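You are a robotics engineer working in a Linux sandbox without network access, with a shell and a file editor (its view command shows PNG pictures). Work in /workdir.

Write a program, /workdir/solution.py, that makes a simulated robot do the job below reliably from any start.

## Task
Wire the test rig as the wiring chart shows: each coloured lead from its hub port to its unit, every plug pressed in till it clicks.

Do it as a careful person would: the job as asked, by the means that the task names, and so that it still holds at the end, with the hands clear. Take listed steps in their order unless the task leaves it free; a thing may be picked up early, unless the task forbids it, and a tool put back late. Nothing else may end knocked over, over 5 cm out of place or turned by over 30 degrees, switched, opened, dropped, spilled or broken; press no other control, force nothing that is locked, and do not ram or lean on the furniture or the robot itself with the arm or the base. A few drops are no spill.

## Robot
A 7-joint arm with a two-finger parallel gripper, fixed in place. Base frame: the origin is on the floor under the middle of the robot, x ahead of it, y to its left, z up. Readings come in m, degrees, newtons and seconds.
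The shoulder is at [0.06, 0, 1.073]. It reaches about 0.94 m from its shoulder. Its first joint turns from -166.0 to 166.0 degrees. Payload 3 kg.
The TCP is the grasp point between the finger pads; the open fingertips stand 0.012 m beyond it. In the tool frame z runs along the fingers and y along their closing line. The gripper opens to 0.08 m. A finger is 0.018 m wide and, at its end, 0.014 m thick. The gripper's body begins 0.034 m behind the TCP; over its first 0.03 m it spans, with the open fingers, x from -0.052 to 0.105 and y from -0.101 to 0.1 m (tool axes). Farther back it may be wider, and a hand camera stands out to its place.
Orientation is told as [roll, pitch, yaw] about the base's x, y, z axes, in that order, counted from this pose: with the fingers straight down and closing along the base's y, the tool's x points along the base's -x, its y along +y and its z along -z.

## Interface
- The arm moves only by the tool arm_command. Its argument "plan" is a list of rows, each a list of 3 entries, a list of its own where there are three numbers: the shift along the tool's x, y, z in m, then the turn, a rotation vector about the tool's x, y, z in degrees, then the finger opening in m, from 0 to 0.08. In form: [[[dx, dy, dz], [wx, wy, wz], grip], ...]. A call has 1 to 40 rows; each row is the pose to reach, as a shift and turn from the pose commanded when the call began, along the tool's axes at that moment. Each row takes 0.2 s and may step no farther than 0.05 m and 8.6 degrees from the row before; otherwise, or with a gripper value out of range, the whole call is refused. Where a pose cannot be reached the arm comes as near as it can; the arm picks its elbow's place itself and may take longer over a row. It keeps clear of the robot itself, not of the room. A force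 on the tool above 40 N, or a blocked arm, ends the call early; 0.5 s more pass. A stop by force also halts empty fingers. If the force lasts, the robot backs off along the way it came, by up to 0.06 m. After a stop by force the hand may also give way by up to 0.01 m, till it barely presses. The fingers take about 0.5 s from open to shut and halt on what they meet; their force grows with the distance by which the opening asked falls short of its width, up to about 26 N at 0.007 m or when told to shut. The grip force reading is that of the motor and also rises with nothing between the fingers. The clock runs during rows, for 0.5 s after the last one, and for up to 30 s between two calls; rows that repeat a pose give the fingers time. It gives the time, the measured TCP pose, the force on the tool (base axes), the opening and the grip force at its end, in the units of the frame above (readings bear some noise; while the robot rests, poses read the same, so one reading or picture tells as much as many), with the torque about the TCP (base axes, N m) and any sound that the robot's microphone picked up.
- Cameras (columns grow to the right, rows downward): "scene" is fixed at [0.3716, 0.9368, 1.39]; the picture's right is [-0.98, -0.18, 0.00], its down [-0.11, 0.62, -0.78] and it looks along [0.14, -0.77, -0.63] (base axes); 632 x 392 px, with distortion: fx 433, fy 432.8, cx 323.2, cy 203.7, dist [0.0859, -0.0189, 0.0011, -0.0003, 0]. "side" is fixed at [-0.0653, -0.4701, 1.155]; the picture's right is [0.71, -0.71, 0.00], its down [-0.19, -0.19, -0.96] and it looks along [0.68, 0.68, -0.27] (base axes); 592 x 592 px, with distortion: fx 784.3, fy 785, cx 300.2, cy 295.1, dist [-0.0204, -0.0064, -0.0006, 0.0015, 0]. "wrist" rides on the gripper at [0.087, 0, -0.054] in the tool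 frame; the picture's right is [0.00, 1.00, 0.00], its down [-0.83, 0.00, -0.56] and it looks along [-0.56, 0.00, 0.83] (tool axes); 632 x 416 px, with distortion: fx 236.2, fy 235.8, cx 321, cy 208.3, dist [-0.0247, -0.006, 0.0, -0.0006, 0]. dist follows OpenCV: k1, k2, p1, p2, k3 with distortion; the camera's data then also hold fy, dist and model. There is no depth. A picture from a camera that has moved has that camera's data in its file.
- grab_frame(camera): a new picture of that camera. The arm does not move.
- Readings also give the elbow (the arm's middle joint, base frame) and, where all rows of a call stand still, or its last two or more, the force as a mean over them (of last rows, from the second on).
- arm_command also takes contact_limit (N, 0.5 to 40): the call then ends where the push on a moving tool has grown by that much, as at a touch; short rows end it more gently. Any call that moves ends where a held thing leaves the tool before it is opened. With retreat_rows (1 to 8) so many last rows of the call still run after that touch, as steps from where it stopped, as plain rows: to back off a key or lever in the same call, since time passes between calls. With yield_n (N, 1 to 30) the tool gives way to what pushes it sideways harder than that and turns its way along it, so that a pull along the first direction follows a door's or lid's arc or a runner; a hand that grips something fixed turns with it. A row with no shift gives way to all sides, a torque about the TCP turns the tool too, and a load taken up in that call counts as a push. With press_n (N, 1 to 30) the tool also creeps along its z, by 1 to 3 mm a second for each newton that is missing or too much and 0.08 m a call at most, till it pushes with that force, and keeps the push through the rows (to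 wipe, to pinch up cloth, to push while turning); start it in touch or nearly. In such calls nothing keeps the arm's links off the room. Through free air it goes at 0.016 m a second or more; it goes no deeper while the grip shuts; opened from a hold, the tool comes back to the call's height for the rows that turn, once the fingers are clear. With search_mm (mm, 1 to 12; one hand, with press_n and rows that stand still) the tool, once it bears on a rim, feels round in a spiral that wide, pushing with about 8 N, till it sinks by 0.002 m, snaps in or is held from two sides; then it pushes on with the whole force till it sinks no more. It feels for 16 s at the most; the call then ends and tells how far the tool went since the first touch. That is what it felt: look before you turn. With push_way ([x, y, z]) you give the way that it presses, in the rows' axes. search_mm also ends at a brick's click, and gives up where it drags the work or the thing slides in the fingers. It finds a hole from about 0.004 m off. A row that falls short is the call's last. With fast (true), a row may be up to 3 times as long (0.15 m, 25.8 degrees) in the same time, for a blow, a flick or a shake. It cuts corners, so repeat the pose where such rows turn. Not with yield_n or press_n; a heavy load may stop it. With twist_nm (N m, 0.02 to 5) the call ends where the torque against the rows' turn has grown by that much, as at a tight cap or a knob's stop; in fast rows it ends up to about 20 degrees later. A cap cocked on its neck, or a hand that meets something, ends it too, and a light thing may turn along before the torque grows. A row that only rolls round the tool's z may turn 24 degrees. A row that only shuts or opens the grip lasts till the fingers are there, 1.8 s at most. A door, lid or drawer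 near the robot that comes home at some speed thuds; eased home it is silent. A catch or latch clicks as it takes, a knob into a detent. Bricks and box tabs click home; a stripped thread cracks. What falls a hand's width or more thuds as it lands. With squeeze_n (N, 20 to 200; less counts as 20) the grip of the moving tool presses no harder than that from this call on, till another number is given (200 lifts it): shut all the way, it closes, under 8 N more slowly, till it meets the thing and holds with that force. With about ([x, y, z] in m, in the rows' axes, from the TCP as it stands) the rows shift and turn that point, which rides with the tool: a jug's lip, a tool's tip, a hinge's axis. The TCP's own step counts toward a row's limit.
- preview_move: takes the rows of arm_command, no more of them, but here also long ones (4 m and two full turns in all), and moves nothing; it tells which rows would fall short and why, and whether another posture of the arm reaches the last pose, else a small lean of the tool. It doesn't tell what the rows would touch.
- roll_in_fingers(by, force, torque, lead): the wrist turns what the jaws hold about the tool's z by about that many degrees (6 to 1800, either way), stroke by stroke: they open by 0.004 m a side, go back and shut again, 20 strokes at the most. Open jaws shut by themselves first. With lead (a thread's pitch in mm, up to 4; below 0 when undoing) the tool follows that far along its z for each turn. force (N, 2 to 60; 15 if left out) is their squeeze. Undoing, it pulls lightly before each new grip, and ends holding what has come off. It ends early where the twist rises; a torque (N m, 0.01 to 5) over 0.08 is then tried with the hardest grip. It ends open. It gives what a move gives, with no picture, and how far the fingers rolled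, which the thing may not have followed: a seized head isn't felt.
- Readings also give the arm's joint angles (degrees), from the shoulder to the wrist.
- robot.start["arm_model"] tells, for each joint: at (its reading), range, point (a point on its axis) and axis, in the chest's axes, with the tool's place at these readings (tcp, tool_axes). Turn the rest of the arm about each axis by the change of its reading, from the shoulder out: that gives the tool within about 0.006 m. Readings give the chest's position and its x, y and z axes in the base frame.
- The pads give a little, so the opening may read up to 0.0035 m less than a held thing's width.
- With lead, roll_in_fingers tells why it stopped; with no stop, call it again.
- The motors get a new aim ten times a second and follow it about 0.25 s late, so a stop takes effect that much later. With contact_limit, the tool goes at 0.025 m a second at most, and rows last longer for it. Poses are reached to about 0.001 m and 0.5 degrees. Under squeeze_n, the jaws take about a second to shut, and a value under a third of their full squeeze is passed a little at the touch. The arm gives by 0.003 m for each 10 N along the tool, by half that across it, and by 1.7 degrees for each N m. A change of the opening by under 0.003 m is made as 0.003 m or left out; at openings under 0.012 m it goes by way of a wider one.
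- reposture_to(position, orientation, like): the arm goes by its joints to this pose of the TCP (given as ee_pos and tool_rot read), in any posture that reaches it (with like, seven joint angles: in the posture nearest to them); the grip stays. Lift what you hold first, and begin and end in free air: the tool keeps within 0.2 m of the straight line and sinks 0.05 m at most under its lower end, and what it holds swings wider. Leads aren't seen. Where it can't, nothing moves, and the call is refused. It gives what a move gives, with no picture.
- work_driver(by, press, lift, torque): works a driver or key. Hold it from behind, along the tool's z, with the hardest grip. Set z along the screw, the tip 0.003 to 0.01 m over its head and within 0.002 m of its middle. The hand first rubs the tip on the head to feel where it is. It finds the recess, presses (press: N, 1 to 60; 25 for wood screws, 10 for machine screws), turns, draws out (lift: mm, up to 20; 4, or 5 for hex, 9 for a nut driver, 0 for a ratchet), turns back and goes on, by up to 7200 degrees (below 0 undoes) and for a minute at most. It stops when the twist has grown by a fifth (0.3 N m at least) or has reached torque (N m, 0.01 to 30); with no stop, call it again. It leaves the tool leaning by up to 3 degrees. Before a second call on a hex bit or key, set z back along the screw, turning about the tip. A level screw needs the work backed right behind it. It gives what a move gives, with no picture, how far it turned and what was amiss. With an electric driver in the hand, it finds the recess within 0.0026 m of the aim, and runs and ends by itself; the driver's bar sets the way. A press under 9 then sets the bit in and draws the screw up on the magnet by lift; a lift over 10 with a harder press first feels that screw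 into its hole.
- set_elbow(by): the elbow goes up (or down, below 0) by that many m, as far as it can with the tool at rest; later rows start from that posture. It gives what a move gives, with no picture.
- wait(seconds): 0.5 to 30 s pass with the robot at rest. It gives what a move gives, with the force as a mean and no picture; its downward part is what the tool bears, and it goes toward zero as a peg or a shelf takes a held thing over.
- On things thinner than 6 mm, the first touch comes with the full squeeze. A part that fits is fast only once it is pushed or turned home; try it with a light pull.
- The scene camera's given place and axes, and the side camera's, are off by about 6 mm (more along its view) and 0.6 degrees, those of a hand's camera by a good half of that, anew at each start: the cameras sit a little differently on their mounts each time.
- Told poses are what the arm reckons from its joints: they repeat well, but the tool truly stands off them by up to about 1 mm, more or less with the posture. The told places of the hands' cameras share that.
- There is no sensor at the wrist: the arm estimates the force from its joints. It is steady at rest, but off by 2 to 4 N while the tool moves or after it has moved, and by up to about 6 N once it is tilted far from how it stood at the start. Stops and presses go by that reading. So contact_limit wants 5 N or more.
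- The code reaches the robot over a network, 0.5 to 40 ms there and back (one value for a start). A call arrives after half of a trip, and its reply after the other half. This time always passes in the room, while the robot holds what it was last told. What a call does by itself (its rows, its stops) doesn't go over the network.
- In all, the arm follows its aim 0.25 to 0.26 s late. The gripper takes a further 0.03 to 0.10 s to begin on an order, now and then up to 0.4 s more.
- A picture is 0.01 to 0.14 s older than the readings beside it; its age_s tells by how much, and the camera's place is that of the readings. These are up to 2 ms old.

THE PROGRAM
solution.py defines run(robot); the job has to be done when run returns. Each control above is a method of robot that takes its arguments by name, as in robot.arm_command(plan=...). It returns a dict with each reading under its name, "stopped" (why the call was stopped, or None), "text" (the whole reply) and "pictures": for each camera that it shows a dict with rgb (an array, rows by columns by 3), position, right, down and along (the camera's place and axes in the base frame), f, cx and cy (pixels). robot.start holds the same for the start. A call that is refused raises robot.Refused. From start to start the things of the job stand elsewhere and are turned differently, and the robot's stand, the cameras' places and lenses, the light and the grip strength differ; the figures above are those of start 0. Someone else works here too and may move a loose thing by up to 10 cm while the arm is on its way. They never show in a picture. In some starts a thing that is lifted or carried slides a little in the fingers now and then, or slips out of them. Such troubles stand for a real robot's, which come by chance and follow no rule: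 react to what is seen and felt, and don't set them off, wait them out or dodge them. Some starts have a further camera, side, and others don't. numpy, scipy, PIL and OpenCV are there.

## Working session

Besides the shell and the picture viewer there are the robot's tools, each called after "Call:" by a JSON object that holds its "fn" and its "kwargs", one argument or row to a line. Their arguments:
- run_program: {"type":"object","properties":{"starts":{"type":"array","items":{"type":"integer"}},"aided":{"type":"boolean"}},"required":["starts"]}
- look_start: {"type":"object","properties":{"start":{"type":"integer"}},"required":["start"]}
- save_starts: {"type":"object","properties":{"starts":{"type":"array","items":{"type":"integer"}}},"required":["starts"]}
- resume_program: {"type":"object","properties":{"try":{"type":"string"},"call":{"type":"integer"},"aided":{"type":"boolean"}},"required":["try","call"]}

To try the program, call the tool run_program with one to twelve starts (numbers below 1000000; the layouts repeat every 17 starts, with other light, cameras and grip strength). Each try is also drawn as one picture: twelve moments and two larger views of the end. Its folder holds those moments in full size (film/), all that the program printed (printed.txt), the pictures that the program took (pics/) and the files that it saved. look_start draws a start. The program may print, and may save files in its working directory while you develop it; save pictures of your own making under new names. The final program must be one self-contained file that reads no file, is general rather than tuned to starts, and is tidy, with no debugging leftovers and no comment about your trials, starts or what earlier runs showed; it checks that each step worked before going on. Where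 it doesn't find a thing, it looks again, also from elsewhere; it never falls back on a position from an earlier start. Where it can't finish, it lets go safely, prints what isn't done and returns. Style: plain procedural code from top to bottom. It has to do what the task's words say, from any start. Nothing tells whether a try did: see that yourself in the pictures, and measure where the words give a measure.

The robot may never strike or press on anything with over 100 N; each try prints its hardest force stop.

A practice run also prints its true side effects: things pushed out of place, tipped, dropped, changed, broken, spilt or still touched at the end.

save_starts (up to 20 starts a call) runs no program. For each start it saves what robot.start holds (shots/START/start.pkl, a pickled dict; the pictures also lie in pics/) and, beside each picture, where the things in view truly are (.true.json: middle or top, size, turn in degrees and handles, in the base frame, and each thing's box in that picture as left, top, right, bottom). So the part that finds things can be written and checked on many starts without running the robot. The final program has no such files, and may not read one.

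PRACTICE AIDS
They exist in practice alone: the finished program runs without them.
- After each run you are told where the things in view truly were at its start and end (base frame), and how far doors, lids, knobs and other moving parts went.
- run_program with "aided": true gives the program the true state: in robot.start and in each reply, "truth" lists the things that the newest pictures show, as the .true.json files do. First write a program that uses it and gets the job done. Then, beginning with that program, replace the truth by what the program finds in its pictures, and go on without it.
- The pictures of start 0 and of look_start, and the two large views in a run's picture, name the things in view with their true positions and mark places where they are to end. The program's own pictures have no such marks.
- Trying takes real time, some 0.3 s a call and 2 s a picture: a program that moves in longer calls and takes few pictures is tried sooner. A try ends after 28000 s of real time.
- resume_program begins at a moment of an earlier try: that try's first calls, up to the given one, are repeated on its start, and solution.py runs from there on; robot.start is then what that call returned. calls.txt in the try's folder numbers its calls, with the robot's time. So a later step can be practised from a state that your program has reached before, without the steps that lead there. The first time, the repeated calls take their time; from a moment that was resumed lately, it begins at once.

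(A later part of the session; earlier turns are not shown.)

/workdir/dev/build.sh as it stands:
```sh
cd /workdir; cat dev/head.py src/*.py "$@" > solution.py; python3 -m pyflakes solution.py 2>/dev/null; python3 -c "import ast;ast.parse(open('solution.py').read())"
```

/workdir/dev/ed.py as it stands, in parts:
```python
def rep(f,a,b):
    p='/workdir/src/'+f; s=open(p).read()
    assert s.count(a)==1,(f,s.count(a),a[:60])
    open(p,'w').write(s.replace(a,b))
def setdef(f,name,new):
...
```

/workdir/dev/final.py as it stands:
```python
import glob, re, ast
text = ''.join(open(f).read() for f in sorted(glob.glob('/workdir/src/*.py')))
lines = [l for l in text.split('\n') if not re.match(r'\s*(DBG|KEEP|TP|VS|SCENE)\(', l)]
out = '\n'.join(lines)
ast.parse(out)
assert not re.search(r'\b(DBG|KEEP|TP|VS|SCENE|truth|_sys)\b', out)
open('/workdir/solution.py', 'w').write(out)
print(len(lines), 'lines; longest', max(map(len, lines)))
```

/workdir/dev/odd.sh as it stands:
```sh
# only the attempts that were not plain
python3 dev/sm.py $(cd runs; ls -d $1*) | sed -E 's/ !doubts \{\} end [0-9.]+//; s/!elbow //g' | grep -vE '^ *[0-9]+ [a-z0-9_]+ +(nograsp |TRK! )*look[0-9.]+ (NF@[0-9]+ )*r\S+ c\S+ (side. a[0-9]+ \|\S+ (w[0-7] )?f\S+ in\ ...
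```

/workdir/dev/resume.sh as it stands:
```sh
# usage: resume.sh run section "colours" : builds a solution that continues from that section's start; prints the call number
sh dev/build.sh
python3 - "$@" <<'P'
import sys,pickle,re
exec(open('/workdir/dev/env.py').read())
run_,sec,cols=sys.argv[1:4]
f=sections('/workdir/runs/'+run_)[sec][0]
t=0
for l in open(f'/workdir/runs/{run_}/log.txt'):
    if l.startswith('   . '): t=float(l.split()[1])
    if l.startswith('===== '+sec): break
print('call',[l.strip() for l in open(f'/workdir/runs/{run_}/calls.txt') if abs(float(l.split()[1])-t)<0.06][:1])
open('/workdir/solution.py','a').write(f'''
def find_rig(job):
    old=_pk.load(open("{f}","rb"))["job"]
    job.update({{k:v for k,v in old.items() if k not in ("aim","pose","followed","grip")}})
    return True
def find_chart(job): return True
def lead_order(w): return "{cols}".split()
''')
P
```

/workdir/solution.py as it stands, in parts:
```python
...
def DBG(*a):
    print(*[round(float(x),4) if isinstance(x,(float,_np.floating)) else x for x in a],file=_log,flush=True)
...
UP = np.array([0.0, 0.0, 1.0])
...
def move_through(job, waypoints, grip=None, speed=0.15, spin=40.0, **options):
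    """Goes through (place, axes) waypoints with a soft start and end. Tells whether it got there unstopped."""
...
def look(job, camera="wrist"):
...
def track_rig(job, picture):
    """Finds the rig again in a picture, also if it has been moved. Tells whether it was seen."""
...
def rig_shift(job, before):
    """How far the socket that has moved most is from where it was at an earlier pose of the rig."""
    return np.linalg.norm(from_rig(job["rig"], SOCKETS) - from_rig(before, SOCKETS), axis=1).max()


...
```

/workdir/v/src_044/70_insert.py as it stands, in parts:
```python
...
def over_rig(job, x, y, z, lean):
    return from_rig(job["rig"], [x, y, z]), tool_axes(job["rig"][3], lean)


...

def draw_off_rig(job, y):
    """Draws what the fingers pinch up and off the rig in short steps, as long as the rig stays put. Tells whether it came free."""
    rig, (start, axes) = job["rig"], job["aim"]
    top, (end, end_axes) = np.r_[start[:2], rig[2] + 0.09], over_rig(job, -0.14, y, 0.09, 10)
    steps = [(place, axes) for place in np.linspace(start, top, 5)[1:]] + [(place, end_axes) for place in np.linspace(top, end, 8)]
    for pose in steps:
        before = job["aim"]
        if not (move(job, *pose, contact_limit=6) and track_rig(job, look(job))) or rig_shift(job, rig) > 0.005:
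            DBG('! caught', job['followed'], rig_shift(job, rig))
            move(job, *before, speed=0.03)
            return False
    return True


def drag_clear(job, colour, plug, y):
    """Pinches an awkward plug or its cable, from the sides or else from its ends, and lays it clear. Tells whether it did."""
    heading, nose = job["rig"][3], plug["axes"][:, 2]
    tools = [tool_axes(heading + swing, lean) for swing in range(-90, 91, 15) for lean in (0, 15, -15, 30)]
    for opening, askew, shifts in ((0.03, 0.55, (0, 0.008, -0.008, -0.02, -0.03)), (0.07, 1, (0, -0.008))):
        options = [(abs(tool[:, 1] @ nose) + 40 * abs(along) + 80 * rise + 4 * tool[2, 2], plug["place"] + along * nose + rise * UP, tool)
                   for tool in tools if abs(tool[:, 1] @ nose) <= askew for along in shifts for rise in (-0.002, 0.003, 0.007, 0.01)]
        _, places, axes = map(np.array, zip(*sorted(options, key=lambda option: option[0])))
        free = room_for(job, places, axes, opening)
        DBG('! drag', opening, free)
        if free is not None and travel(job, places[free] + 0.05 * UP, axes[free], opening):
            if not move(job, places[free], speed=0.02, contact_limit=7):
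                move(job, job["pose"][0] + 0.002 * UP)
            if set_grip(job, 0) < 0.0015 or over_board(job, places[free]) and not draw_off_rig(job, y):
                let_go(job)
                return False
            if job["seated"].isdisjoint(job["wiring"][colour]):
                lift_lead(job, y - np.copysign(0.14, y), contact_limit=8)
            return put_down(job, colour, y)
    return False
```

Call:
{"fn": "run_program", "kwargs": {
  "starts": [500,501,502,503,504,505,506,507],
  "aided": true
}}

```text
start 500: the program ran to its end; ended at 1502 s after 938 calls; force stops 0; side effects: none; picture: runs/045_start500/film.png
truly, at the start (base frame, m): red lead middle [0.62, -0.386, 0.757]; red plug middle [0.705, -0.328, 0.76], turned 136.0 degrees; red plug middle [0.673, -0.298, 0.76], turned 136.0 degrees; yellow lead middle [0.442, -0.216, 0.757]; yellow plug middle [0.528, -0.158, 0.76], turned 136.0 degrees; yellow plug middle [0.496, -0.127, 0.76], turned 136.0 degrees; green lead middle [0.68, -0.442, 0.757]; green plug middle [0.766, -0.384, 0.76], turned 136.0 degrees; green plug middle [0.734, -0.353, 0.76], turned 136.0 degrees; white lead middle [0.501, -0.273, 0.757]; white plug middle [0.588, -0.214, 0.76], turned 136.0 degrees; white plug middle [0.556, -0.184, 0.76], turned 136.0 degrees; blue lead middle [0.561, -0.329, 0.757]; blue plug middle [0.646, -0.272, 0.759], turned 136.0 degrees; blue plug middle [0.614, -0.242, 0.759], turned 136.0 degrees; leads tray middle [0.577, -0.312, 0.77], turned 136.0 degrees
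truly, at the end (base frame, m): red lead middle [0.841, 0.001, 0.834]; red plug middle [0.784, 0.062, 0.807], turned 124.0 degrees; red plug middle [0.848, -0.038, 0.806], turned -120.0 degrees; yellow lead middle [0.811, -0.049, 0.83]; yellow plug middle [0.757, 0.017, 0.805], turned -123.0 degrees; yellow plug middle [0.795, -0.126, 0.805], turned 60.0 degrees; green lead middle [0.835, -0.026, 0.819]; green plug middle [0.73, -0.028, 0.805], turned 59.0 degrees; green plug middle [0.875, 0.007, 0.805], turned -120.0 degrees; white lead middle [0.768, -0.076, 0.828]; white plug middle [0.768, -0.171, 0.804], turned -85.0 degrees; white plug middle [0.704, -0.072, 0.805], turned 133.0 degrees; blue lead middle [0.742, -0.086, 0.825]; blue plug middle [0.677, -0.116, 0.807], turned -121.0 degrees; blue plug middle [0.821, -0.082, 0.807], turned -121.0 degrees; test rig middle [0.797, -0.068, 0.785], turned -121.0 degrees

start 501: the program ran to its end; ended at 836 s after 563 calls; force stops 1, the hardest at 40 N; side effects: none; picture: runs/045_start501/film.png
truly, at the start (base frame, m): red lead middle [0.709, 0.17, 0.757]; red plug middle [0.738, 0.269, 0.76], turned 176.0 degrees; red plug middle [0.695, 0.272, 0.76], turned 176.0 degrees; yellow lead middle [0.464, 0.188, 0.757]; yellow plug middle [0.493, 0.288, 0.76], turned 176.0 degrees; yellow plug middle [0.449, 0.291, 0.76], turned 176.0 degrees; green lead middle [0.791, 0.165, 0.757]; green plug middle [0.82, 0.265, 0.76], turned 176.0 degrees; green plug middle [0.776, 0.268, 0.76], turned 176.0 degrees; white lead middle [0.546, 0.182, 0.757]; white plug middle [0.575, 0.282, 0.76], turned 176.0 degrees; white plug middle [0.531, 0.286, 0.76], turned 176.0 degrees; blue lead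 middle [0.628, 0.176, 0.757]; blue plug middle [0.657, 0.274, 0.759], turned 176.0 degrees; blue plug middle [0.613, 0.277, 0.759], turned 176.0 degrees
truly, at the end (base frame, m): red lead middle [0.616, 0.578, 0.834]; red plug middle [0.544, 0.606, 0.807], turned 105.0 degrees; red plug middle [0.647, 0.546, 0.806], turned -93.0 degrees; yellow lead middle [0.61, 0.484, 0.823]; yellow plug middle [0.541, 0.554, 0.805], turned -95.0 degrees; yellow plug middle [0.639, 0.442, 0.805], turned -95.0 degrees; green lead middle [0.627, 0.552, 0.824]; green plug middle [0.536, 0.502, 0.805], turned 86.0 degrees; green plug middle [0.651, 0.598, 0.805], turned -94.0 degrees; white lead middle [0.63, 0.45, 0.846]; white plug middle [0.634, 0.39, 0.804], turned -63.0 degrees; white plug middle [0.533, 0.451, 0.804], turned 85.0 degrees; blue lead middle [0.62, 0.445, 0.823]; blue plug middle [0.527, 0.399, 0.808], turned 85.0 degrees; blue plug middle [0.642, 0.494, 0.807], turned -94.0 degrees; test rig middle [0.615, 0.496, 0.785], turned -95.0 degrees

start 502: the program ran to its end; ended at 1013 s after 652 calls; force stops 0; side effects: none; picture: runs/045_start502/film.png
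truly, at the start (base frame, m): red lead middle [0.769, 0.047, 0.757]; red plug middle [0.797, 0.146, 0.76], turned 176.0 degrees; red plug middle [0.753, 0.148, 0.76], turned 177.0 degrees; yellow lead middle [0.524, 0.062, 0.757]; yellow plug middle [0.552, 0.162, 0.76], turned 177.0 degrees; yellow plug middle [0.508, 0.165, 0.76], turned 176.0 degrees; green lead middle [0.851, 0.042, 0.757]; green plug middle [0.879, 0.142, 0.76], turned 177.0 degrees; green plug middle [0.835, 0.145, 0.76], turned 176.0 degrees; white lead middle [0.605, 0.057, 0.757]; white plug middle [0.634, 0.158, 0.76], turned 176.0 degrees; white plug middle [0.59, 0.16, 0.76], turned 177.0 degrees; blue lead middle [0.687, 0.052, 0.757]; blue plug middle [0.715, 0.15, 0.759], turned 177.0 degrees; blue plug middle [0.671, 0.153, 0.759], turned 176.0 degrees; leads tray middle [0.689, 0.075, 0.77], turned 176.0 degrees
truly, at the end (base frame, m): red lead middle [0.645, 0.453, 0.816]; red plug middle [0.688, 0.43, 0.806], turned -76.0 degrees; red plug middle [0.572, 0.456, 0.807], turned 13.0 degrees; yellow lead middle [0.675, 0.372, 0.838]; yellow plug middle [0.712, 0.329, 0.805], turned -77.0 degrees; yellow plug middle [0.585, 0.405, 0.805], turned 103.0 degrees; green lead middle [0.686, 0.398, 0.83]; green plug middle [0.676, 0.481, 0.805], turned -77.0 degrees; green plug middle [0.597, 0.354, 0.805], turned -76.0 degrees; white lead middle [0.704, 0.329, 0.836]; white plug middle [0.724, 0.279, 0.804], turned -47.0 degrees; white plug middle [0.609, 0.304, 0.804], turned 103.0 degrees; blue lead middle [0.652, 0.356, 0.83]; blue plug middle [0.621, 0.253, 0.808], turned -76.0 degrees; blue plug middle [0.7, 0.379, 0.807], turned -75.0 degrees; test rig middle [0.673, 0.373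, 0.785], turned -76.0 degrees

start 503: the program ran to its end; ended at 1211 s after 862 calls; force stops 0; side effects: none; picture: runs/045_start503/film.png
truly, at the start (base frame, m): red lead middle [0.753, 0.127, 0.757]; red plug middle [0.773, 0.228, 0.76], turned -179.0 degrees; red plug middle [0.729, 0.227, 0.76], turned -179.0 degrees; yellow lead middle [0.507, 0.123, 0.757]; yellow plug middle [0.527, 0.225, 0.76], turned -179.0 degrees; yellow plug middle [0.483, 0.224, 0.76], turned -179.0 degrees; green lead middle [0.835, 0.129, 0.757]; green plug middle [0.855, 0.231, 0.76], turned -179.0 degrees; green plug middle [0.811, 0.231, 0.76], turned -179.0 degrees; white lead middle [0.589, 0.124, 0.757]; white plug middle [0.609, 0.227, 0.76], turned -179.0 degrees; white plug middle [0.565, 0.226, 0.76], turned -179.0 degrees; blue lead middle [0.671, 0.126, 0.757]; blue plug middle [0.691, 0.226, 0.759], turned -179.0 degrees; blue plug middle [0.647, 0.225, 0.759], turned -179.0 degrees; leads tray middle [0.671, 0.149, 0.77], turned -179.0 degrees
truly, at the end (base frame, m): red lead middle [0.646, 0.49, 0.821]; red plug middle [0.703, 0.486, 0.806], turned 133.0 degrees; red plug middle [0.6, 0.544, 0.807], turned 177.0 degrees; yellow lead middle [0.675, 0.436, 0.845]; yellow plug middle [0.697, 0.382, 0.805], turned -93.0 degrees; yellow plug middle [0.597, 0.492, 0.805], turned 86.0 degrees; green lead middle [0.688, 0.459, 0.829]; green plug middle [0.594, 0.441, 0.805], turned 86.0 degrees; green plug middle [0.706, 0.538, 0.805], turned -93.0 degrees; white lead middle [0.689, 0.387, 0.842]; white plug middle [0.694, 0.33, 0.804], turned -63.0 degrees; white plug middle [0.591, 0.388, 0.804], turned 131.0 degrees; blue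 lead middle [0.677, 0.373, 0.819]; blue plug middle [0.587, 0.337, 0.807], turned 87.0 degrees; blue plug middle [0.7, 0.434, 0.807], turned -92.0 degrees; test rig middle [0.672, 0.436, 0.785], turned -93.0 degrees

start 504: the program ran to its end; ended at 914 s after 591 calls; force stops 0; side effects: none; picture: runs/045_start504/film.png
truly, at the start (base frame, m): red lead middle [0.76, 0.093, 0.757]; red plug middle [0.782, 0.193, 0.76], turned 180.0 degrees; red plug middle [0.738, 0.193, 0.76], turned 180.0 degrees; yellow lead middle [0.514, 0.095, 0.757]; yellow plug middle [0.536, 0.196, 0.76], turned 180.0 degrees; yellow plug middle [0.492, 0.196, 0.76], turned 180.0 degrees; green lead middle [0.842, 0.093, 0.757]; green plug middle [0.864, 0.194, 0.76], turned 180.0 degrees; green plug middle [0.82, 0.195, 0.76], turned 180.0 degrees; white lead middle [0.596, 0.094, 0.757]; white plug middle [0.618, 0.196, 0.76], turned 180.0 degrees; white plug middle [0.574, 0.197, 0.76], turned 180.0 degrees; blue lead middle [0.678, 0.094, 0.757]; blue plug middle [0.7, 0.193, 0.759], turned 180.0 degrees; blue plug middle [0.656, 0.194, 0.759], turned 180.0 degrees; leads tray middle [0.678, 0.117, 0.77], turned 180.0 degrees
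truly, at the end (base frame, m): red lead middle [0.673, 0.512, 0.834]; red plug middle [0.589, 0.527, 0.807], turned -178.0 degrees; red plug middle [0.699, 0.484, 0.806], turned -85.0 degrees; yellow lead middle [0.673, 0.444, 0.84]; yellow plug middle [0.708, 0.381, 0.805], turned -85.0 degrees; yellow plug middle [0.593, 0.475, 0.805], turned -86.0 degrees; green lead middle [0.683, 0.463, 0.824]; green plug middle [0.597, 0.424, 0.805], turned 95.0 degrees; green plug middle [0.695, 0.537, 0.805], turned -85.0 degrees; white lead middle [0.697, 0.387, 0.847]; white plug middle [0.602, 0.372, 0.804], turned -97.0 degrees; white plug middle [0.712, 0.329, 0.804], turned -56.0 degrees; blue lead middle [0.688, 0.384, 0.822]; blue plug middle [0.605, 0.32, 0.807], turned 95.0 degrees; blue plug middle [0.703, 0.433, 0.807], turned -83.0 degrees; test rig middle [0.675, 0.43, 0.785], turned -85.0 degrees

start 505: the program ran to its end; ended at 3231 s after 1766 calls; force stops 2, the hardest at 40 N; side effects: none; picture: runs/045_start505/film.png
truly, at the start (base frame, m): red lead middle [0.709, 0.041, 0.757]; red plug middle [0.729, 0.142, 0.76], turned -179.0 degrees; red plug middle [0.685, 0.141, 0.76], turned -179.0 degrees; yellow lead middle [0.463, 0.037, 0.757]; yellow plug middle [0.483, 0.139, 0.76], turned -179.0 degrees; yellow plug middle [0.439, 0.138, 0.76], turned -179.0 degrees; green lead middle [0.791, 0.043, 0.757]; green plug middle [0.811, 0.145, 0.76], turned -179.0 degrees; green plug middle [0.767, 0.144, 0.76], turned -179.0 degrees; white lead middle [0.545, 0.038, 0.757]; white plug middle [0.565, 0.141, 0.76], turned -179.0 degrees; white plug middle [0.521, 0.14, 0.76], turned -179.0 degrees; blue lead middle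 [0.626, 0.04, 0.757]; blue plug middle [0.647, 0.14, 0.759], turned -179.0 degrees; blue plug middle [0.603, 0.139, 0.759], turned -179.0 degrees
truly, at the end (base frame, m): red lead middle [0.636, 0.436, 0.831]; red plug middle [0.571, 0.477, 0.807], turned 122.0 degrees; red plug middle [0.666, 0.406, 0.806], turned -96.0 degrees; yellow lead middle [0.522, 0.393, 0.793]; yellow plug middle [0.504, 0.453, 0.759], turned 61.0 degrees; yellow plug middle [0.502, 0.374, 0.756], turned -31.0 degrees; green lead middle [0.624, 0.399, 0.823]; green plug middle [0.676, 0.458, 0.805], turned -101.0 degrees; green plug middle [0.553, 0.375, 0.805], turned 80.0 degrees; white lead middle [0.592, 0.222, 0.796]; white plug middle [0.639, 0.253, 0.804], turned -170.0 degrees; white plug middle [0.473, 0.289, 0.767], turned -65.0 degrees; blue lead middle [0.595, 0.32, 0.817]; blue plug middle [0.658, 0.356, 0.807], turned -98.0 degrees; blue plug middle [0.533, 0.27, 0.809], turned -100.0 degrees; test rig middle [0.63, 0.36, 0.785], turned -100.0 degrees
The yellow lead is not wired.
The white lead is not wired.

start 506: the program ran to its end; ended at 681 s after 447 calls; force stops 0; side effects: none; picture: runs/045_start506/film.png
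truly, at the start (base frame, m): red lead middle [0.621, 0.134, 0.757]; red plug middle [0.646, 0.233, 0.76], turned 178.0 degrees; red plug middle [0.602, 0.235, 0.76], turned 178.0 degrees; yellow lead middle [0.375, 0.142, 0.757]; yellow plug middle [0.4, 0.243, 0.76], turned 178.0 degrees; yellow plug middle [0.356, 0.244, 0.76], turned 178.0 degrees; green lead middle [0.703, 0.131, 0.757]; green plug middle [0.728, 0.233, 0.76], turned 178.0 degrees; green plug middle [0.684, 0.234, 0.76], turned 178.0 degrees; white lead middle [0.457, 0.139, 0.757]; white plug middle [0.482, 0.241, 0.76], turned 178.0 degrees; white plug middle [0.438, 0.242, 0.76], turned 178.0 degrees; blue lead middle [0.539, 0.137, 0.757]; blue plug middle [0.564, 0.236, 0.759], turned 178.0 degrees; blue plug middle [0.52, 0.237, 0.759], turned 178.0 degrees; leads tray middle [0.54, 0.16, 0.77], turned 178.0 degrees
truly, at the end (base frame, m): red lead middle [0.482, 0.561, 0.824]; red plug middle [0.417, 0.543, 0.807], turned -153.0 degrees; red plug middle [0.536, 0.549, 0.806], turned -60.0 degrees; yellow lead middle [0.532, 0.504, 0.845]; yellow plug middle [0.586, 0.458, 0.804], turned -61.0 degrees; yellow plug middle [0.443, 0.498, 0.805], turned 119.0 degrees; green lead middle [0.523, 0.548, 0.829]; green plug middle [0.511, 0.595, 0.805], turned 119.0 degrees; green plug middle [0.468, 0.452, 0.805], turned -61.0 degrees; white lead middle [0.577, 0.458, 0.843]; white plug middle [0.612, 0.413, 0.804], turned -30.0 degrees; white plug middle [0.494, 0.407, 0.804], turned 119.0 degrees; blue lead middle [0.526, 0.464, 0.82]; blue plug middle [0.518, 0.361, 0.807], turned -61.0 degrees; blue plug middle [0.561, 0.504, 0.807], turned -60.0 degrees; test rig middle [0.537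, 0.49, 0.785], turned -61.0 degrees

start 507: the program ran to its end; ended at 838 s after 593 calls; force stops 0; side effects: none; picture: runs/045_start507/film.png
truly, at the start (base frame, m): red lead middle [0.761, 0.103, 0.757]; red plug middle [0.775, 0.205, 0.76], turned -175.0 degrees; red plug middle [0.731, 0.201, 0.76], turned -175.0 degrees; yellow lead middle [0.516, 0.082, 0.757]; yellow plug middle [0.529, 0.185, 0.76], turned -175.0 degrees; yellow plug middle [0.485, 0.181, 0.76], turned -175.0 degrees; green lead middle [0.843, 0.11, 0.757]; green plug middle [0.856, 0.214, 0.76], turned -175.0 degrees; green plug middle [0.812, 0.21, 0.76], turned -175.0 degrees; white lead middle [0.598, 0.089, 0.757]; white plug middle [0.611, 0.193, 0.76], turned -175.0 degrees; white plug middle [0.567, 0.189, 0.76], turned -175.0 degrees; blue lead middle [0.679, 0.096, 0.757]; blue plug middle [0.693, 0.197, 0.759], turned -175.0 degrees; blue plug middle [0.649, 0.194, 0.759], turned -175.0 degrees; leads tray middle [0.678, 0.119, 0.77], turned -175.0 degrees
truly, at the end (base frame, m): red lead middle [0.678, 0.535, 0.827]; red plug middle [0.606, 0.527, 0.807], turned -177.0 degrees; red plug middle [0.717, 0.488, 0.806], turned -83.0 degrees; yellow lead middle [0.701, 0.43, 0.83]; yellow plug middle [0.729, 0.385, 0.805], turned -83.0 degrees; yellow plug middle [0.612, 0.476, 0.805], turned 97.0 degrees; green lead middle [0.7, 0.489, 0.827]; green plug middle [0.617, 0.424, 0.805], turned 97.0 degrees; green plug middle [0.711, 0.54, 0.804], turned -83.0 degrees; white lead middle [0.709, 0.363, 0.837]; white plug middle [0.735, 0.333, 0.804], turned -54.0 degrees; white plug middle [0.624, 0.372, 0.804], turned 96.0 degrees;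 blue lead middle [0.71, 0.385, 0.822]; blue plug middle [0.628, 0.32, 0.808], turned 96.0 degrees; blue plug middle [0.723, 0.438, 0.808], turned -84.0 degrees; test rig middle [0.695, 0.433, 0.785], turned -84.0 degrees
```

```bash
cd /workdir && python3 dev/final.py; sh dev/odd.sh 045_start500 | cut -c1-200; sh dev/odd.sh 045_start505 | head -24 | cut -c1-200; sh dev/odd.sh 045_start502 | cut -c1-200
```

```text
1500 lines; longest 143
# 045_start500
  14 blue7_14   look0.37 r0.0 c1.4 side1 a44 NF@38
  40 blue7_40   !again look0.45 r0.0 c1.4 side1 a45 !plan {9: 'push', 6: 'wipe', 3: 'feel'} |0/28 w2 f-0.7 in(-1,0) <snap14> R
 117 blue4_117  look0.88 r0.4 c2.3 side1 a49 NF@133
 260 green2_260 look0.90 r-0.04 c0.1 side1 a44 |0/28 w2 !INJECT feel f8.5
 461 yellow8_461 look0.80 r0.0 c1.3 side1 a44 |0/28 !INJECT wipe !heavy 18.7 18.5 !heavy 18.3 18.5 w83
 586 yellow1_586 !again look0.58 nograsp r0.9 cNone side0 a68 |90/28 t37 w3 f-3.0 w0 f0.0 in(0,0) <snap16>
 741 white3_741 look0.98 r0.4 c1.0 side1 a59 |0/28 w1 f-0.5 !INJECT push
 783 white3_783 nograsp nograsp !drag 0.03 30 <pop@897> NF@897 look0.87 NF@912 r0.44 c1.3 side1 a50 |0/28 w1 f2.1 w1 f0.1 in(0,0) <snap17> R !doubts {4: 0.96} !grip_seated 4 (0, 28) !doubts {}
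 970 blue4_970  nograsp nograsp !drag 0.03 417 NF@1018 TRK! !caught True 0.0002 TRK! nograsp !drag 0.03 None !drag 0.07 314 TRK! !caught True 0.0006 TRK! !unseen !unseen !grip_seated 7 (0, 12) <pop@13
1383 blue4_1383 nograsp nograsp !drag 0.03 None !drag 0.07 360 NF@1410 look0.83 r-0.16 c9.3 sideNone a45 NF@1439
1442 blue4_1442 look0.66 r0.22 c3.5 side0 a39 |90/28 w3 f0.9 in(0,0) <snap6> !elbow
# 045_start505
  13 blue7_13   look0.53 r0.0 c1.2 side1 a45 !plan {0: 'push', 6: 'carry', 2: 'wipe'} |0/28 w5 f-0.1 !INJECT push w22 w22 w23 NF@137
 139 blue7_139  !again look0.48 !again look0.38 r0.0 c2.4 side0 a54 |90/28 w7 f-2.3 w6 f-0.1 in(0,0) <snap22> R
 245 blue4_245  !grip_seated 4 (0, 28) <pop@252> |0/28 w4 f-1.7 in(0,0) <snap16> R
 289 blue4_289  !again look0.68 r0.0 c4.1 side0 a74 |90/28 t38 w5 f1.7 in(0,0) <snap17>
 354 green5_354 look0.62 r-0.0 c1.2 side1 a44 |0/28 !INJECT wipe NF@404 !heavy 0.1 23.9 !heavy 0.0 23.9 w65
 414 green5_414 <thud@432> TRK! nograsp look0.58 NF@449 NF@450 r-0.01 c1.2 side0 a44 |90/20 w10 f-10.1 NF@504
 578 green2_578 !again look0.76 r0.32 c2.9 side0 a49 |90/20 w3 f-0.6 in(0,0) <snap14> R
 701 red0_701   look0.82 r-0.23 c0.5 side1 a45 |0/28 w9 f2.6 w10 f0.0 in(0,0) R <snap20> R
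 759 yellow8_759 look0.78 r-0.0 c1.2 side1 a44 !INJECT carry <thud@795>
 799 yellow8_799 !again look0.46 r0.68 c12.2 side0 a70 |90/28 t36 w1 f-0.1 in(0,0) <snap13>
 884 yellow1_884 !grip_seated 1 (0, 28) <pop@896> |0/28 w83 f8.1 NF@943
 946 yellow8_946 !again look0.81 r-0.0 c1.2 side1 a45 |0/28 w1 f-3.5 f-3.3 w0 f-0.1 in(0,0) <snap12>
1029 yellow1_1029 !again nograsp !again nograsp !drag 0.03 None !drag 0.07 None !again nograsp !drag 0.03 None !drag 0.07 266 NF@1078 NF@1086 !unseen !unseen !grip_seated 8 (0, 28) <pop@1306> NF@1335
1338 yellow8_1338 look0.54 r-0.0 c1.3 side0 a44 |90/28 w8 f-8.3 NF@1416
1419 yellow8_1419 !again nograsp !again nograsp !drag 0.03 None !drag 0.07 None !again nograsp !drag 0.03 None !drag 0.07 None !again nograsp !drag 0.03 None !drag 0.07 None !again nograsp !drag 0.03 
1547 white9_1547 look0.90 r-0.0 c1.2 side1 a45 |30/28 w3 f-0.0 in(0,0) R R R R R NF@1635 R w1 f6.1 NF@1670
1744 white3_1744 !grip_seated 9 (-25, 28) <pop@1752> |-25/28 w0 f-1.0 in(0,0) <snap12>
1804 white3_1804 !grip_seated 9 (-25, 28) <pop@1811> |-25/28 w0 f-1.3 in(0,0) <snap14> R
1866 white3_1866 !grip_seated 9 (-25, 28) <pop@1873> |-25/28 w1 f-2.2 f-2.2 w1 f0.2 in(0,0) <snap8>
1947 white3_1947 !grip_seated 9 (-25, 28) <pop@1954> |-25/28 w1 f0.0 in(0,0) <snap12>
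2007 white3_2007 !grip_seated 9 (-25, 28) <pop@2014> |-25/28 w0 f0.1 in(0,0) <snap11>
2065 white3_2065 !grip_seated 9 (-25, 28) <pop@2073> |-25/28 w1 f-0.5 in(0,0) <snap6> !doubts {}
2127 yellow8_2127
# 045_start502
  13 blue7_13   look0.54 NF@33 NF@34 r0.0 c1.3 side1 a45 !plan {2: 'wipe', 4: 'wipe', 5: 'wipe'} |0/28 w4 f-3.8 f-0.5 in(0,0) <snap16> R
 122 green5_122 look0.68 r-0.0 c1.3 side1 a45 |0/28 !INJECT wipe w46 w46 w49 NF@194
 197 green5_197 <thud@214> nograsp !again nograsp look0.29 !again nograsp !drag 0.03 5 NF@291 !again look0.60 r-0.0 c4.6 side1 a79 |0/28 t52 w3 f5.4 w4 f0.2 in(0,0) R <snap14> R
 393 green2_393 !again nograsp !again nograsp !drag 0.03 None !drag 0.07 151 NF@425 !again !drag 0.03 7 TRK! !caught True 0.0 !again !drag 0.03 1 look0.86 r0.89 c2.2 side0 a44 |-90/28 w3 f-0.5 in(0,0)
 532 red6_532   look0.79 r0.0 c1.3 side1 a45 |0/28 !INJECT wipe !heavy 26.1 26.0 !heavy 25.7 26.0 w69
 588 red6_588   look0.34 look0.71 r-0.0 c1.2 side1 a45 |0/28 w1 f-0.7 in(0,0) <snap13> R
 672 red0_672   !again look0.70 r0.08 c1.2 side1 a45 |0/28 !INJECT wipe !heavy 32.9 32.9 !heavy 32.9 32.9 w27 NF@716
 949 white3_949 look0.84 r0.24 c0.6 side1 a55 |0/28 w2 f-0.6 in(0,-1) R <snap16> R !doubts {7: -0.02, 9: 0.06} end 1012.5
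```

```bash
cd /workdir && awk '/^===== white3_783/{f=1} /^===== blue4_1383/{f=0} f' runs/045_start500/log.txt | grep -E "^(plug|!|=====|track failed|NOT)|^   \. (8[6-9][0-9]|90[0-2])\." | sed -E 's/ q \[.*\]//' | cut -c1-120 | head -50; echo; awk '/^===== yellow1_1029/{f=1} /^===== white9/{f=0} f' runs/045_start505/log.txt | grep -E "^(plug|! drag|=====)" | cut -c1-100 | uniq | head -24; grep -h "^track" runs/045_start500/log.txt | awk '{gsub(/[\[\]]/," "); if ($3*$3+$4*$4>16) print NR,$0}'
```

```text
===== white3_783
plug white [-0.0651 -0.0751  0.0133] [-0.94  0.12 -0.32] roll 0.58 cost None err [ 6.6 -2.3  3.1] 0 -37
   . 862.4 [-0.0783 -0.1596  0.1226] [0.2, 10.3, -17.8] F [ 0.5 -0.6  2.4] w 0.0801 0.0 
   . 864.1 [-0.0625 -0.0193  0.1242] [0.1, 10.3, -17.9] F [ 0.9 -0.1  1.1] w 0.0801 0.0 
   . 869.4 [-0.0427  0.1085  0.1247] [0.1, 10.3, -17.9] F [-0.2 -0.8  2.7] w 0.0801 0.1 
   . 870.9 [-0.0428 -0.0321  0.1234] [0.2, 10.2, -17.9] F [-0.4 -2.   1.9] w 0.0801 0.0 
plug white [-0.0648 -0.0757  0.0126] [-0.94  0.11 -0.33] roll -0.6 cost None err [ 6.7 -2.9  2.4] -1 -7
! drag 0.03 30
   . 874.6 [-0.0576 -0.0766  0.0636] [-0.1, 0.3, -2.6] F [ 0.8 -1.9  1.3] w 0.0297 0.0 
   . 877.9 [-0.0564 -0.0756  0.0161] [0.6, 0.1, -2.7] F [-0.9 -0.3  5.7] w 0.0297 0.2 
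   . 878.8 [-0.0568 -0.0754  0.0156] [0.8, 0.1, -2.7] F [-0.8  0.3  5.8] w 0.0105 25.8 
   . 880.1 [-0.0574 -0.0759  0.0317] [0.1, 0.2, -2.7] F [ 0.3 -1.3 -2.2] w 0.0105 26.3 
   . 881.5 [-0.0575 -0.0762  0.051 ] [0.1, 0.2, -2.7] F [ 0.6 -0.   0.4] w 0.0105 25.8 
   . 882.9 [-0.0569 -0.0756  0.0698] [0.1, 0.2, -2.7] F [ 0.7 -0.3 -1.1] w 0.0105 26.3 
   . 884.3 [-0.057  -0.0764  0.0897] [0.1, 0.2, -2.7] F [ 0.6 -0.6 -0.9] w 0.0105 25.9 
   . 885.5 [-0.0571 -0.0765  0.0893] [0.1, -9.6, -17.7] F [-0.4 -0.7 -0.3] w 0.0105 25.3 
   . 886.7 [-0.0689 -0.0703  0.0893] [0.0, -9.7, -17.7] F [ 0.9 -0.1 -0.4] w 0.0105 25.7 
   . 887.9 [-0.0805 -0.0634  0.0903] [0.0, -9.7, -17.7] F [ 0.4 -0.8 -0.5] w 0.0105 26.1 
   . 889.0 [-0.0922 -0.0577  0.0904] [0.0, -9.7, -17.7] F [ 1.9  0.3 -0.1] w 0.0105 26.1 
   . 890.1 [-0.1039 -0.0505  0.0902] [0.0, -9.7, -17.7] F [ 1.  -0.5 -0.5] w 0.0105 25.2 
   . 891.3 [-0.1158 -0.0458  0.0899] [0.0, -9.8, -17.7] F [ 1.6 -0.2 -0.4] w 0.0101 26.1 
   . 892.4 [-0.1271 -0.0387  0.0902] [0.0, -9.8, -17.8] F [ 4.2 -1.6 -1.8] w 0.0101 26.4 
   . 893.5 [-0.1388 -0.0324  0.0897] [-0.1, -9.8, -17.6] F [ 4.2 -1.3 -1.3] w 0.0101 25.7 
   . 895.2 [-0.148  -0.0329  0.0221] [-0.1, 0.2, -17.8] F [ 5.  -1.9  2.1] w 0.0105 25.8 
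   . 897.1 [-0.1469 -0.0328  0.0003] [-0.2, -0.1, -17.8] F [2.4 0.9 0. ] w 0.0105 26.3 pop
NOT FOLLOWED stopped in row 2: the force on the tool changed by as much as was asked; the commanded pose now lies on the
   . 897.8 [-0.147  -0.0328  0.0002] [-0.2, -0.1, -17.8] F [ 1.5  0.9 -0.2] w 0.0245 0.0 
   . 899.5 [-0.147  -0.0328  0.0823] [-0.2, -0.1, -17.8] F [-0.  -0.5 -1.2] w 0.0245 0.0 
   . 901.0 [-0.1436  0.0374  0.1241] [0.0, 10.0, -18.0] F [0.5 0.2 1.2] w 0.0798 0.0 
   . 902.8 [-0.1438 -0.1034  0.1229] [0.1, 10.0, -18.0] F [-0.9 -0.7  0.7] w 0.0798 0.1 
plug white [-0.1227 -0.0304 -0.0232] [-0.62  0.28 -0.73] roll 0.53 cost 1.2 err [-1.9  1.1 -1.2] 0 65
plug white [-0.1227 -0.0303 -0.0226] [-0.62  0.28 -0.73] roll 0.44 cost 1.3 err [-1.8  1.2 -0.6] 0 74
NOT FOLLOWED stopped in row 4: the force on the tool changed by as much as was asked; the commanded pose now lies on the
! doubts {4: 0.96}
! grip_seated 4 (0, 28)
! doubts {}
===== blue4_970
plug blue [-0.0246 -0.0453 -0.0272] [ 0.37 -0.48 -0.8 ] roll 0.35 cost None err [ 2.2  3.3 -7.4] -47 -1
plug blue [-0.0247 -0.0457 -0.0255] [ 0.37 -0.44 -0.82] roll 0.31 cost None err [ 1.8  2.8 -5.7] -49 2
! drag 0.03 417
NOT FOLLOWED stopped in row 13: the force on the tool changed by as much as was asked; the commanded pose now lies on th
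track failed
! caught True 0.0002
track failed
plug blue [-0.0354 -0.0533 -0.0183] [ 0.14 -0.98 -0.1 ] roll 0.61 cost None err [ 0.2  1.4 -0.8] 6 5
! drag 0.03 None
! drag 0.07 314
track failed
! caught True 0.0006
track failed

===== yellow1_1029
plug yellow [-0.1249 -0.032  -0.0309] [ 0.14  0.99 -0.  ] roll -0.0 cost None err [-2.4 -2.3  4.9] 0
plug yellow [-0.1243 -0.0321 -0.0321] [ 0.15  0.99 -0.  ] roll -0.0 cost None err [-1.8 -2.5  3.8] 0
! drag 0.03 None
! drag 0.07 None
plug yellow [-0.125  -0.032  -0.0322] [ 0.15  0.99 -0.  ] roll -0.0 cost None err [-1.9 -2.5  3.7] 0
! drag 0.03 None
! drag 0.07 266
===== yellow8_1338
plug yellow [-0.1565  0.0561 -0.0289] [ 0.98  0.2  -0.  ] roll 0.0 cost 1.1 err [-1.9  0.8  2. ] 10 
plug yellow [-0.1367  0.1534 -0.0342] [-1.   -0.02 -0.  ] roll -0.0 cost 4.1 err [ 2.8 -1.4 -1.3] 0 
plug yellow [-0.1552  0.0553 -0.0293] [ 0.99  0.14 -0.  ] roll -0.0 cost 1.3 err [-0.9 -0.2  1.5] 10
===== yellow8_1419
plug yellow [-0.1228 -0.0218 -0.0357] [0.03 1.   0.  ] roll -0.0 cost None err [ 0.3 -1.5  0.2] 1 -1
plug yellow [-0.1233 -0.0217 -0.0349] [0.03 1.   0.  ] roll -0.0 cost None err [ 0.  -1.3  0.9] 1 -1
! drag 0.03 None
! drag 0.07 None
plug yellow [-0.1232 -0.0217 -0.035 ] [0.03 1.   0.  ] roll -0.0 cost None err [-0.1 -1.4  0.9] 1 -1
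! drag 0.03 None
! drag 0.07 None
plug yellow [-0.1238 -0.0218 -0.0343] [0.02 1.   0.  ] roll -0.0 cost None err [-0.3 -1.6  1.5] 1 -1
! drag 0.03 None
! drag 0.07 None
plug yellow [-0.1238 -0.0217 -0.0345] [0.02 1.   0.  ] roll -0.0 cost None err [-0.3 -1.2  1.3] 1 -1
118 track 15   -7.8972 -13.894   -0.9211 
```

```bash
cd /workdir && cat > /tmp/e.py <<'EOF'
exec(open('/workdir/dev/ed.py').read())
setdef('70_insert.py','draw_off_rig','''def draw_off_rig(job, y):
    """Draws what the fingers pinch up and off the rig. Tells whether it came free.

    The rig slides under less force than the arm can feel, so the way across is taken in short steps with a look after each.
    """
    rig, (start, axes) = job["rig"], job["aim"]
    top, (end, end_axes) = np.r_[start[:2], rig[2] + 0.09], over_rig(job, -0.14, y, 0.09, 10)
    for step in [[(top, axes), (top, end_axes)]] + [[(place, end_axes)] for place in np.linspace(top, end, 8)[1:]]:
        before = job["aim"]
        if not (move_through(job, step, contact_limit=6) and track_rig(job, look(job))) or rig_shift(job, rig) > 0.005:
            DBG('! caught', job['followed'], rig_shift(job, rig))
            move_through(job, [(job["aim"][0], before[1]), before], contact_limit=10)
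            return False
    return True
''')
rep('70_insert.py','''        options = [(abs(tool[:, 1] @ nose) + 40 * abs(along) + 80 * rise + 4 * tool[2, 2], plug["place"] + along * nose + rise * UP, tool)
                   for tool in tools if abs(tool[:, 1] @ nose) <= askew for along in shifts for rise in (-0.002, 0.003, 0.007, 0.01)]
''','''        options = [(abs(tool[:, 1] @ nose) + 40 * abs(along) + 80 * (rise + abs(aside)) + 4 * tool[2, 2],
                    plug["place"] + along * nose + rise * UP + aside * np.cross(UP, tool[:, 1]), tool)
                   for tool in tools if abs(tool[:, 1] @ nose) <= askew for along in shifts
                   for rise in (-0.002, 0.003, 0.007, 0.01) for aside in (0, 0.004, -0.004, 0.008, -0.008)]
''')
EOF
python3 /tmp/e.py; sed -n '/^def draw_off_rig/,$p' src/70_insert.py; sh dev/resume.sh 045_start505 yellow1_1029 "yellow"; echo "
def check_seats(job): job['sounds'].clear()" >> solution.py
```

```text
def draw_off_rig(job, y):
    """Draws what the fingers pinch up and off the rig. Tells whether it came free.

    The rig slides under less force than the arm can feel, so the way across is taken in short steps with a look after each.
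    """
    rig, (start, axes) = job["rig"], job["aim"]
    top, (end, end_axes) = np.r_[start[:2], rig[2] + 0.09], over_rig(job, -0.14, y, 0.09, 10)
    for step in [[(top, axes), (top, end_axes)]] + [[(place, end_axes)] for place in np.linspace(top, end, 8)[1:]]:
        before = job["aim"]
        if not (move_through(job, step, contact_limit=6) and track_rig(job, look(job))) or rig_shift(job, rig) > 0.005:
            DBG('! caught', job['followed'], rig_shift(job, rig))
            move_through(job, [(job["aim"][0], before[1]), before], contact_limit=10)
            return False
    return True


def drag_clear(job, colour, plug, y):
    """Pinches an awkward plug or its cable, from the sides or else from its ends, and lays it clear. Tells whether it did."""
    heading, nose = job["rig"][3], plug["axes"][:, 2]
    tools = [tool_axes(heading + swing, lean) for swing in range(-90, 91, 15) for lean in (0, 15, -15, 30)]
    for opening, askew, shifts in ((0.03, 0.55, (0, 0.008, -0.008, -0.02, -0.03)), (0.07, 1, (0, -0.008))):
        options = [(abs(tool[:, 1] @ nose) + 40 * abs(along) + 80 * (rise + abs(aside)) + 4 * tool[2, 2],
                    plug["place"] + along * nose + rise * UP + aside * np.cross(UP, tool[:, 1]), tool)
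                   for tool in tools if abs(tool[:, 1] @ nose) <= askew for along in shifts
                   for rise in (-0.002, 0.003, 0.007, 0.01) for aside in (0, 0.004, -0.004, 0.008, -0.008)]
        _, places, axes = map(np.array, zip(*sorted(options, key=lambda option: option[0])))
        free = room_for(job, places, axes, opening)
        DBG('! drag', opening, free)
        if free is not None and travel(job, places[free] + 0.05 * UP, axes[free], opening):
            if not move(job, places[free], speed=0.02, contact_limit=7):
                move(job, job["pose"][0] + 0.002 * UP)
            if set_grip(job, 0) < 0.0015 or over_board(job, places[free]) and not draw_off_rig(job, y):
                let_go(job)
                return False
            if job["seated"].isdisjoint(job["wiring"][colour]):
                lift_lead(job, y - np.copysign(0.14, y), contact_limit=8)
            return put_down(job, colour, y)
    return False
call ['626 1029.3 s arm_command']
```

Call:
{"fn": "resume_program", "kwargs": {
  "try": "045_start505",
  "call": 626,
  "aided": true
}}

```text
start 505: the program ran to its end; ended at 1542 s after 240 calls; force stops 1, the hardest at 40 N; side effects: none; picture: runs/046_start505/film.png
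truly, at the start (base frame, m): red lead middle [0.709, 0.041, 0.757]; red plug middle [0.729, 0.142, 0.76], turned -179.0 degrees; red plug middle [0.685, 0.141, 0.76], turned -179.0 degrees; yellow lead middle [0.463, 0.037, 0.757]; yellow plug middle [0.483, 0.139, 0.76], turned -179.0 degrees; yellow plug middle [0.439, 0.138, 0.76], turned -179.0 degrees; green lead middle [0.791, 0.043, 0.757]; green plug middle [0.811, 0.145, 0.76], turned -179.0 degrees; green plug middle [0.767, 0.144, 0.76], turned -179.0 degrees; white lead middle [0.545, 0.038, 0.757]; white plug middle [0.565, 0.141, 0.76], turned -179.0 degrees; white plug middle [0.521, 0.14, 0.76], turned -179.0 degrees; blue lead middle [0.626, 0.04, 0.757]; blue plug middle [0.647, 0.14, 0.759], turned -179.0 degrees; blue plug middle [0.603, 0.139, 0.759], turned -179.0 degrees
truly, at the end (base frame, m): red lead middle [0.637, 0.436, 0.832]; red plug middle [0.572, 0.476, 0.807], turned 123.0 degrees; red plug middle [0.669, 0.407, 0.806], turned -99.0 degrees; yellow lead middle [0.595, 0.337, 0.838]; yellow plug middle [0.564, 0.424, 0.805], turned -99.0 degrees; yellow plug middle [0.652, 0.305, 0.805], turned -100.0 degrees; green lead middle [0.617, 0.398, 0.829]; green plug middle [0.678, 0.459, 0.805], turned -99.0 degrees; green plug middle [0.556, 0.372, 0.805], turned 81.0 degrees; white lead middle [0.55, 0.04, 0.757]; white plug middle [0.567, 0.145, 0.76], turned -175.0 degrees; white plug middle [0.522, 0.141, 0.76], turned -178.0 degrees; blue lead middle [0.626, 0.296, 0.813]; blue plug middle [0.661, 0.356, 0.807], turned -97.0 degrees; blue plug middle [0.539, 0.271, 0.808], turned -100.0 degrees; test rig middle [0.633, 0.36, 0.785], turned -99.0 degrees
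The white lead is not wired.
```

```bash
cd /workdir; python3 dev/sm.py 046_start505 | cut -c1-330; grep -E "^(plug|! drag|=====)" runs/046_start505/log.txt | cut -c1-90 | head; sh dev/resume.sh 045_start502 green2_393 "green"; echo "
def check_seats(job): job['sounds'].clear()" >> solution.py
```

```text
# 046_start505
1029 yellow1_1029 !again nograsp !again nograsp !drag 0.03 None !drag 0.07 817 !grip_seated 8 (0, 28) <pop@1344> |0/28 w0 f-0.7 in(0,0) <snap16> R
1393 yellow1_1393 nograsp nograsp !drag 0.03 None !drag 0.07 1166 <thud@1464> !elbow look0.75 r-0.0 c1.4 side1 a44 |0/28 w2 f0.1 in(0,0) <snap12> end 1541.6
===== yellow1_1029
plug yellow [-0.1248 -0.0319 -0.0319] [ 0.15  0.99 -0.  ] roll -0.0 cost None err [-2.  -2
plug yellow [-0.1244 -0.0319 -0.0328] [ 0.15  0.99 -0.  ] roll -0.0 cost None err [-1.7 -2
! drag 0.03 None
! drag 0.07 817
===== yellow1_1393
plug yellow [-0.1253 -0.0405 -0.0363] [0.31 0.95 0.  ] roll -0.0 cost None err [ 0.8 -1.4 
plug yellow [-0.1253 -0.0405 -0.0357] [0.31 0.95 0.  ] roll -0.0 cost None err [ 0.4 -1.3 
! drag 0.03 None
! drag 0.07 1166
call ['252 393.9 s arm_command']
```

```bash
cd /workdir && grep -A9 "drag 0.07 817" runs/046_start505/log.txt | sed -E 's/ q \[.*\]//' | cut -c1-120; grep -B3 "NOT FOLLOWED" runs/046_start505/log.txt | sed -E 's/ q \[.*\]//' | cut -c1-170 | head -20; grep "^fit" runs/046_start505/log.txt | awk '{gsub(/[\[\]]/," "); if ($3<-0.11 && $3>-0.14 && $4<0) printf "%s,%s,%s:%.2f/%.2f  ",$3,$4,$5,$(NF-1),$NF}' | cut -c1-1200
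```

```text
! drag 0.07 817
   . 1064.8 [-0.1288 -0.0319  0.0204] [0.1, -0.1, -9.6] F [-2.1  0.  -3.1] w 0.0694 0.2 
   . 1068.1 [-0.1283 -0.0317 -0.0297] [0.1, -0.1, -9.6] F [-1.9  1.4 -0.9] w 0.0694 0.0 
   . 1069.4 [-0.1314 -0.0301 -0.0299] [0.1, 0.0, -9.3] F [-6.4  2.4 -0.3] w 0.0125 24.2 
   . 1072.4 [-0.1497  0.0042  0.02  ] [0.1, -0.1, -9.5] F [-2.   0.3 -2.4] w 0.0125 23.8 
   . 1074.5 [-0.15    0.0034 -0.0196] [0.0, -0.1, -9.6] F [-1.4  0.6 -2.3] w 0.0125 24.1 
   . 1075.4 [-0.1497  0.0035 -0.0195] [0.1, -0.1, -9.6] F [-1.6  0.7 -2.8] w 0.0244 0.2 
   . 1077.1 [-0.1498  0.0036  0.0629] [0.1, -0.1, -9.6] F [-1.4  2.  -3.1] w 0.0244 0.1 
   . 1078.7 [-0.1438  0.0735  0.1242] [0.0, 9.8, -9.6] F [-1.5  1.8 -1.8] w 0.0796 0.1 
   pic k009_view real 1349
-0.1243,-0.0328,-0.0317:0.70/0.70  -0.1231,-0.0312,-0.0344:0.65/0.64  -0.1231,-0.031,-0.0345:0.67/0.69  -0.1232,-0.0328,-0.0345:0.70/0.70  -0.123,-0.035,-0.0324:0.48/0.41  -0.1232,-0.0311,-0.0345:0.65/0.66  -0.1232,-0.0311,-0.0344:0.69/0.70  -0.1264,-0.0178,-0.0345:0.69/0.62  -0.1265,-0.0178,-0.0345:0.64/0.71  -0.1256,-0.0172,-0.0349:0.66/0.60  -0.1287,-0.0249,-0.022:0.47/0.42  -0.1255,-0.0172,-0.0348:0.63/0.70  -0.1335,-0.0377,-0.0463:0.62/0.34  -0.1267,-0.0174,-0.0344:0.68/0.59  -0.1346,-0.0383,-0.0457:0.30/0.55  -0.1288,-0.0247,-0.0215:0.46/0.46  -0.134,-0.0375,-0.0456:0.59/0.38  -0.128,-0.025,-0.0107:0.41/0.18  -0.1256,-0.0179,-0.0354:0.67/0.59  -0.1368,-0.0369,-0.0401:0.37/0.44  -0.1283,-0.0251,-0.0217:0.48/0.42  -0.1262,-0.0174,-0.0344:0.67/0.61  -0.1291,-0.025,-0.0206:0.50/0.44  -0.136,-0.037,-0.0418:0.36/0.44  -0.1275,-0.0245,-0.0232:0.49/0.51  -0.1266,-0.0184,-0.0349:0.64/0.75  -0.1266,-0.0183,-0.035:0.75/0.64  -0.1265,-0.0172,-0.0342:0.67/0.56  -0.1284,-0.0245,-0.022:0.48/0.45  -0.1284,-0.0246,-0.0217:0.49/0.51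  -0.1262,-0.0181,-0.0365:0.74/0.54  -0.1261,-0.0182,-0.0365:0.53/0.71  -0.1105,-0.0083,-0.0076:0.22/0.25  -0.1269,-0.0186,-0.0332:0.69/0.66  -0.1355,-0.0377,-0.041
```

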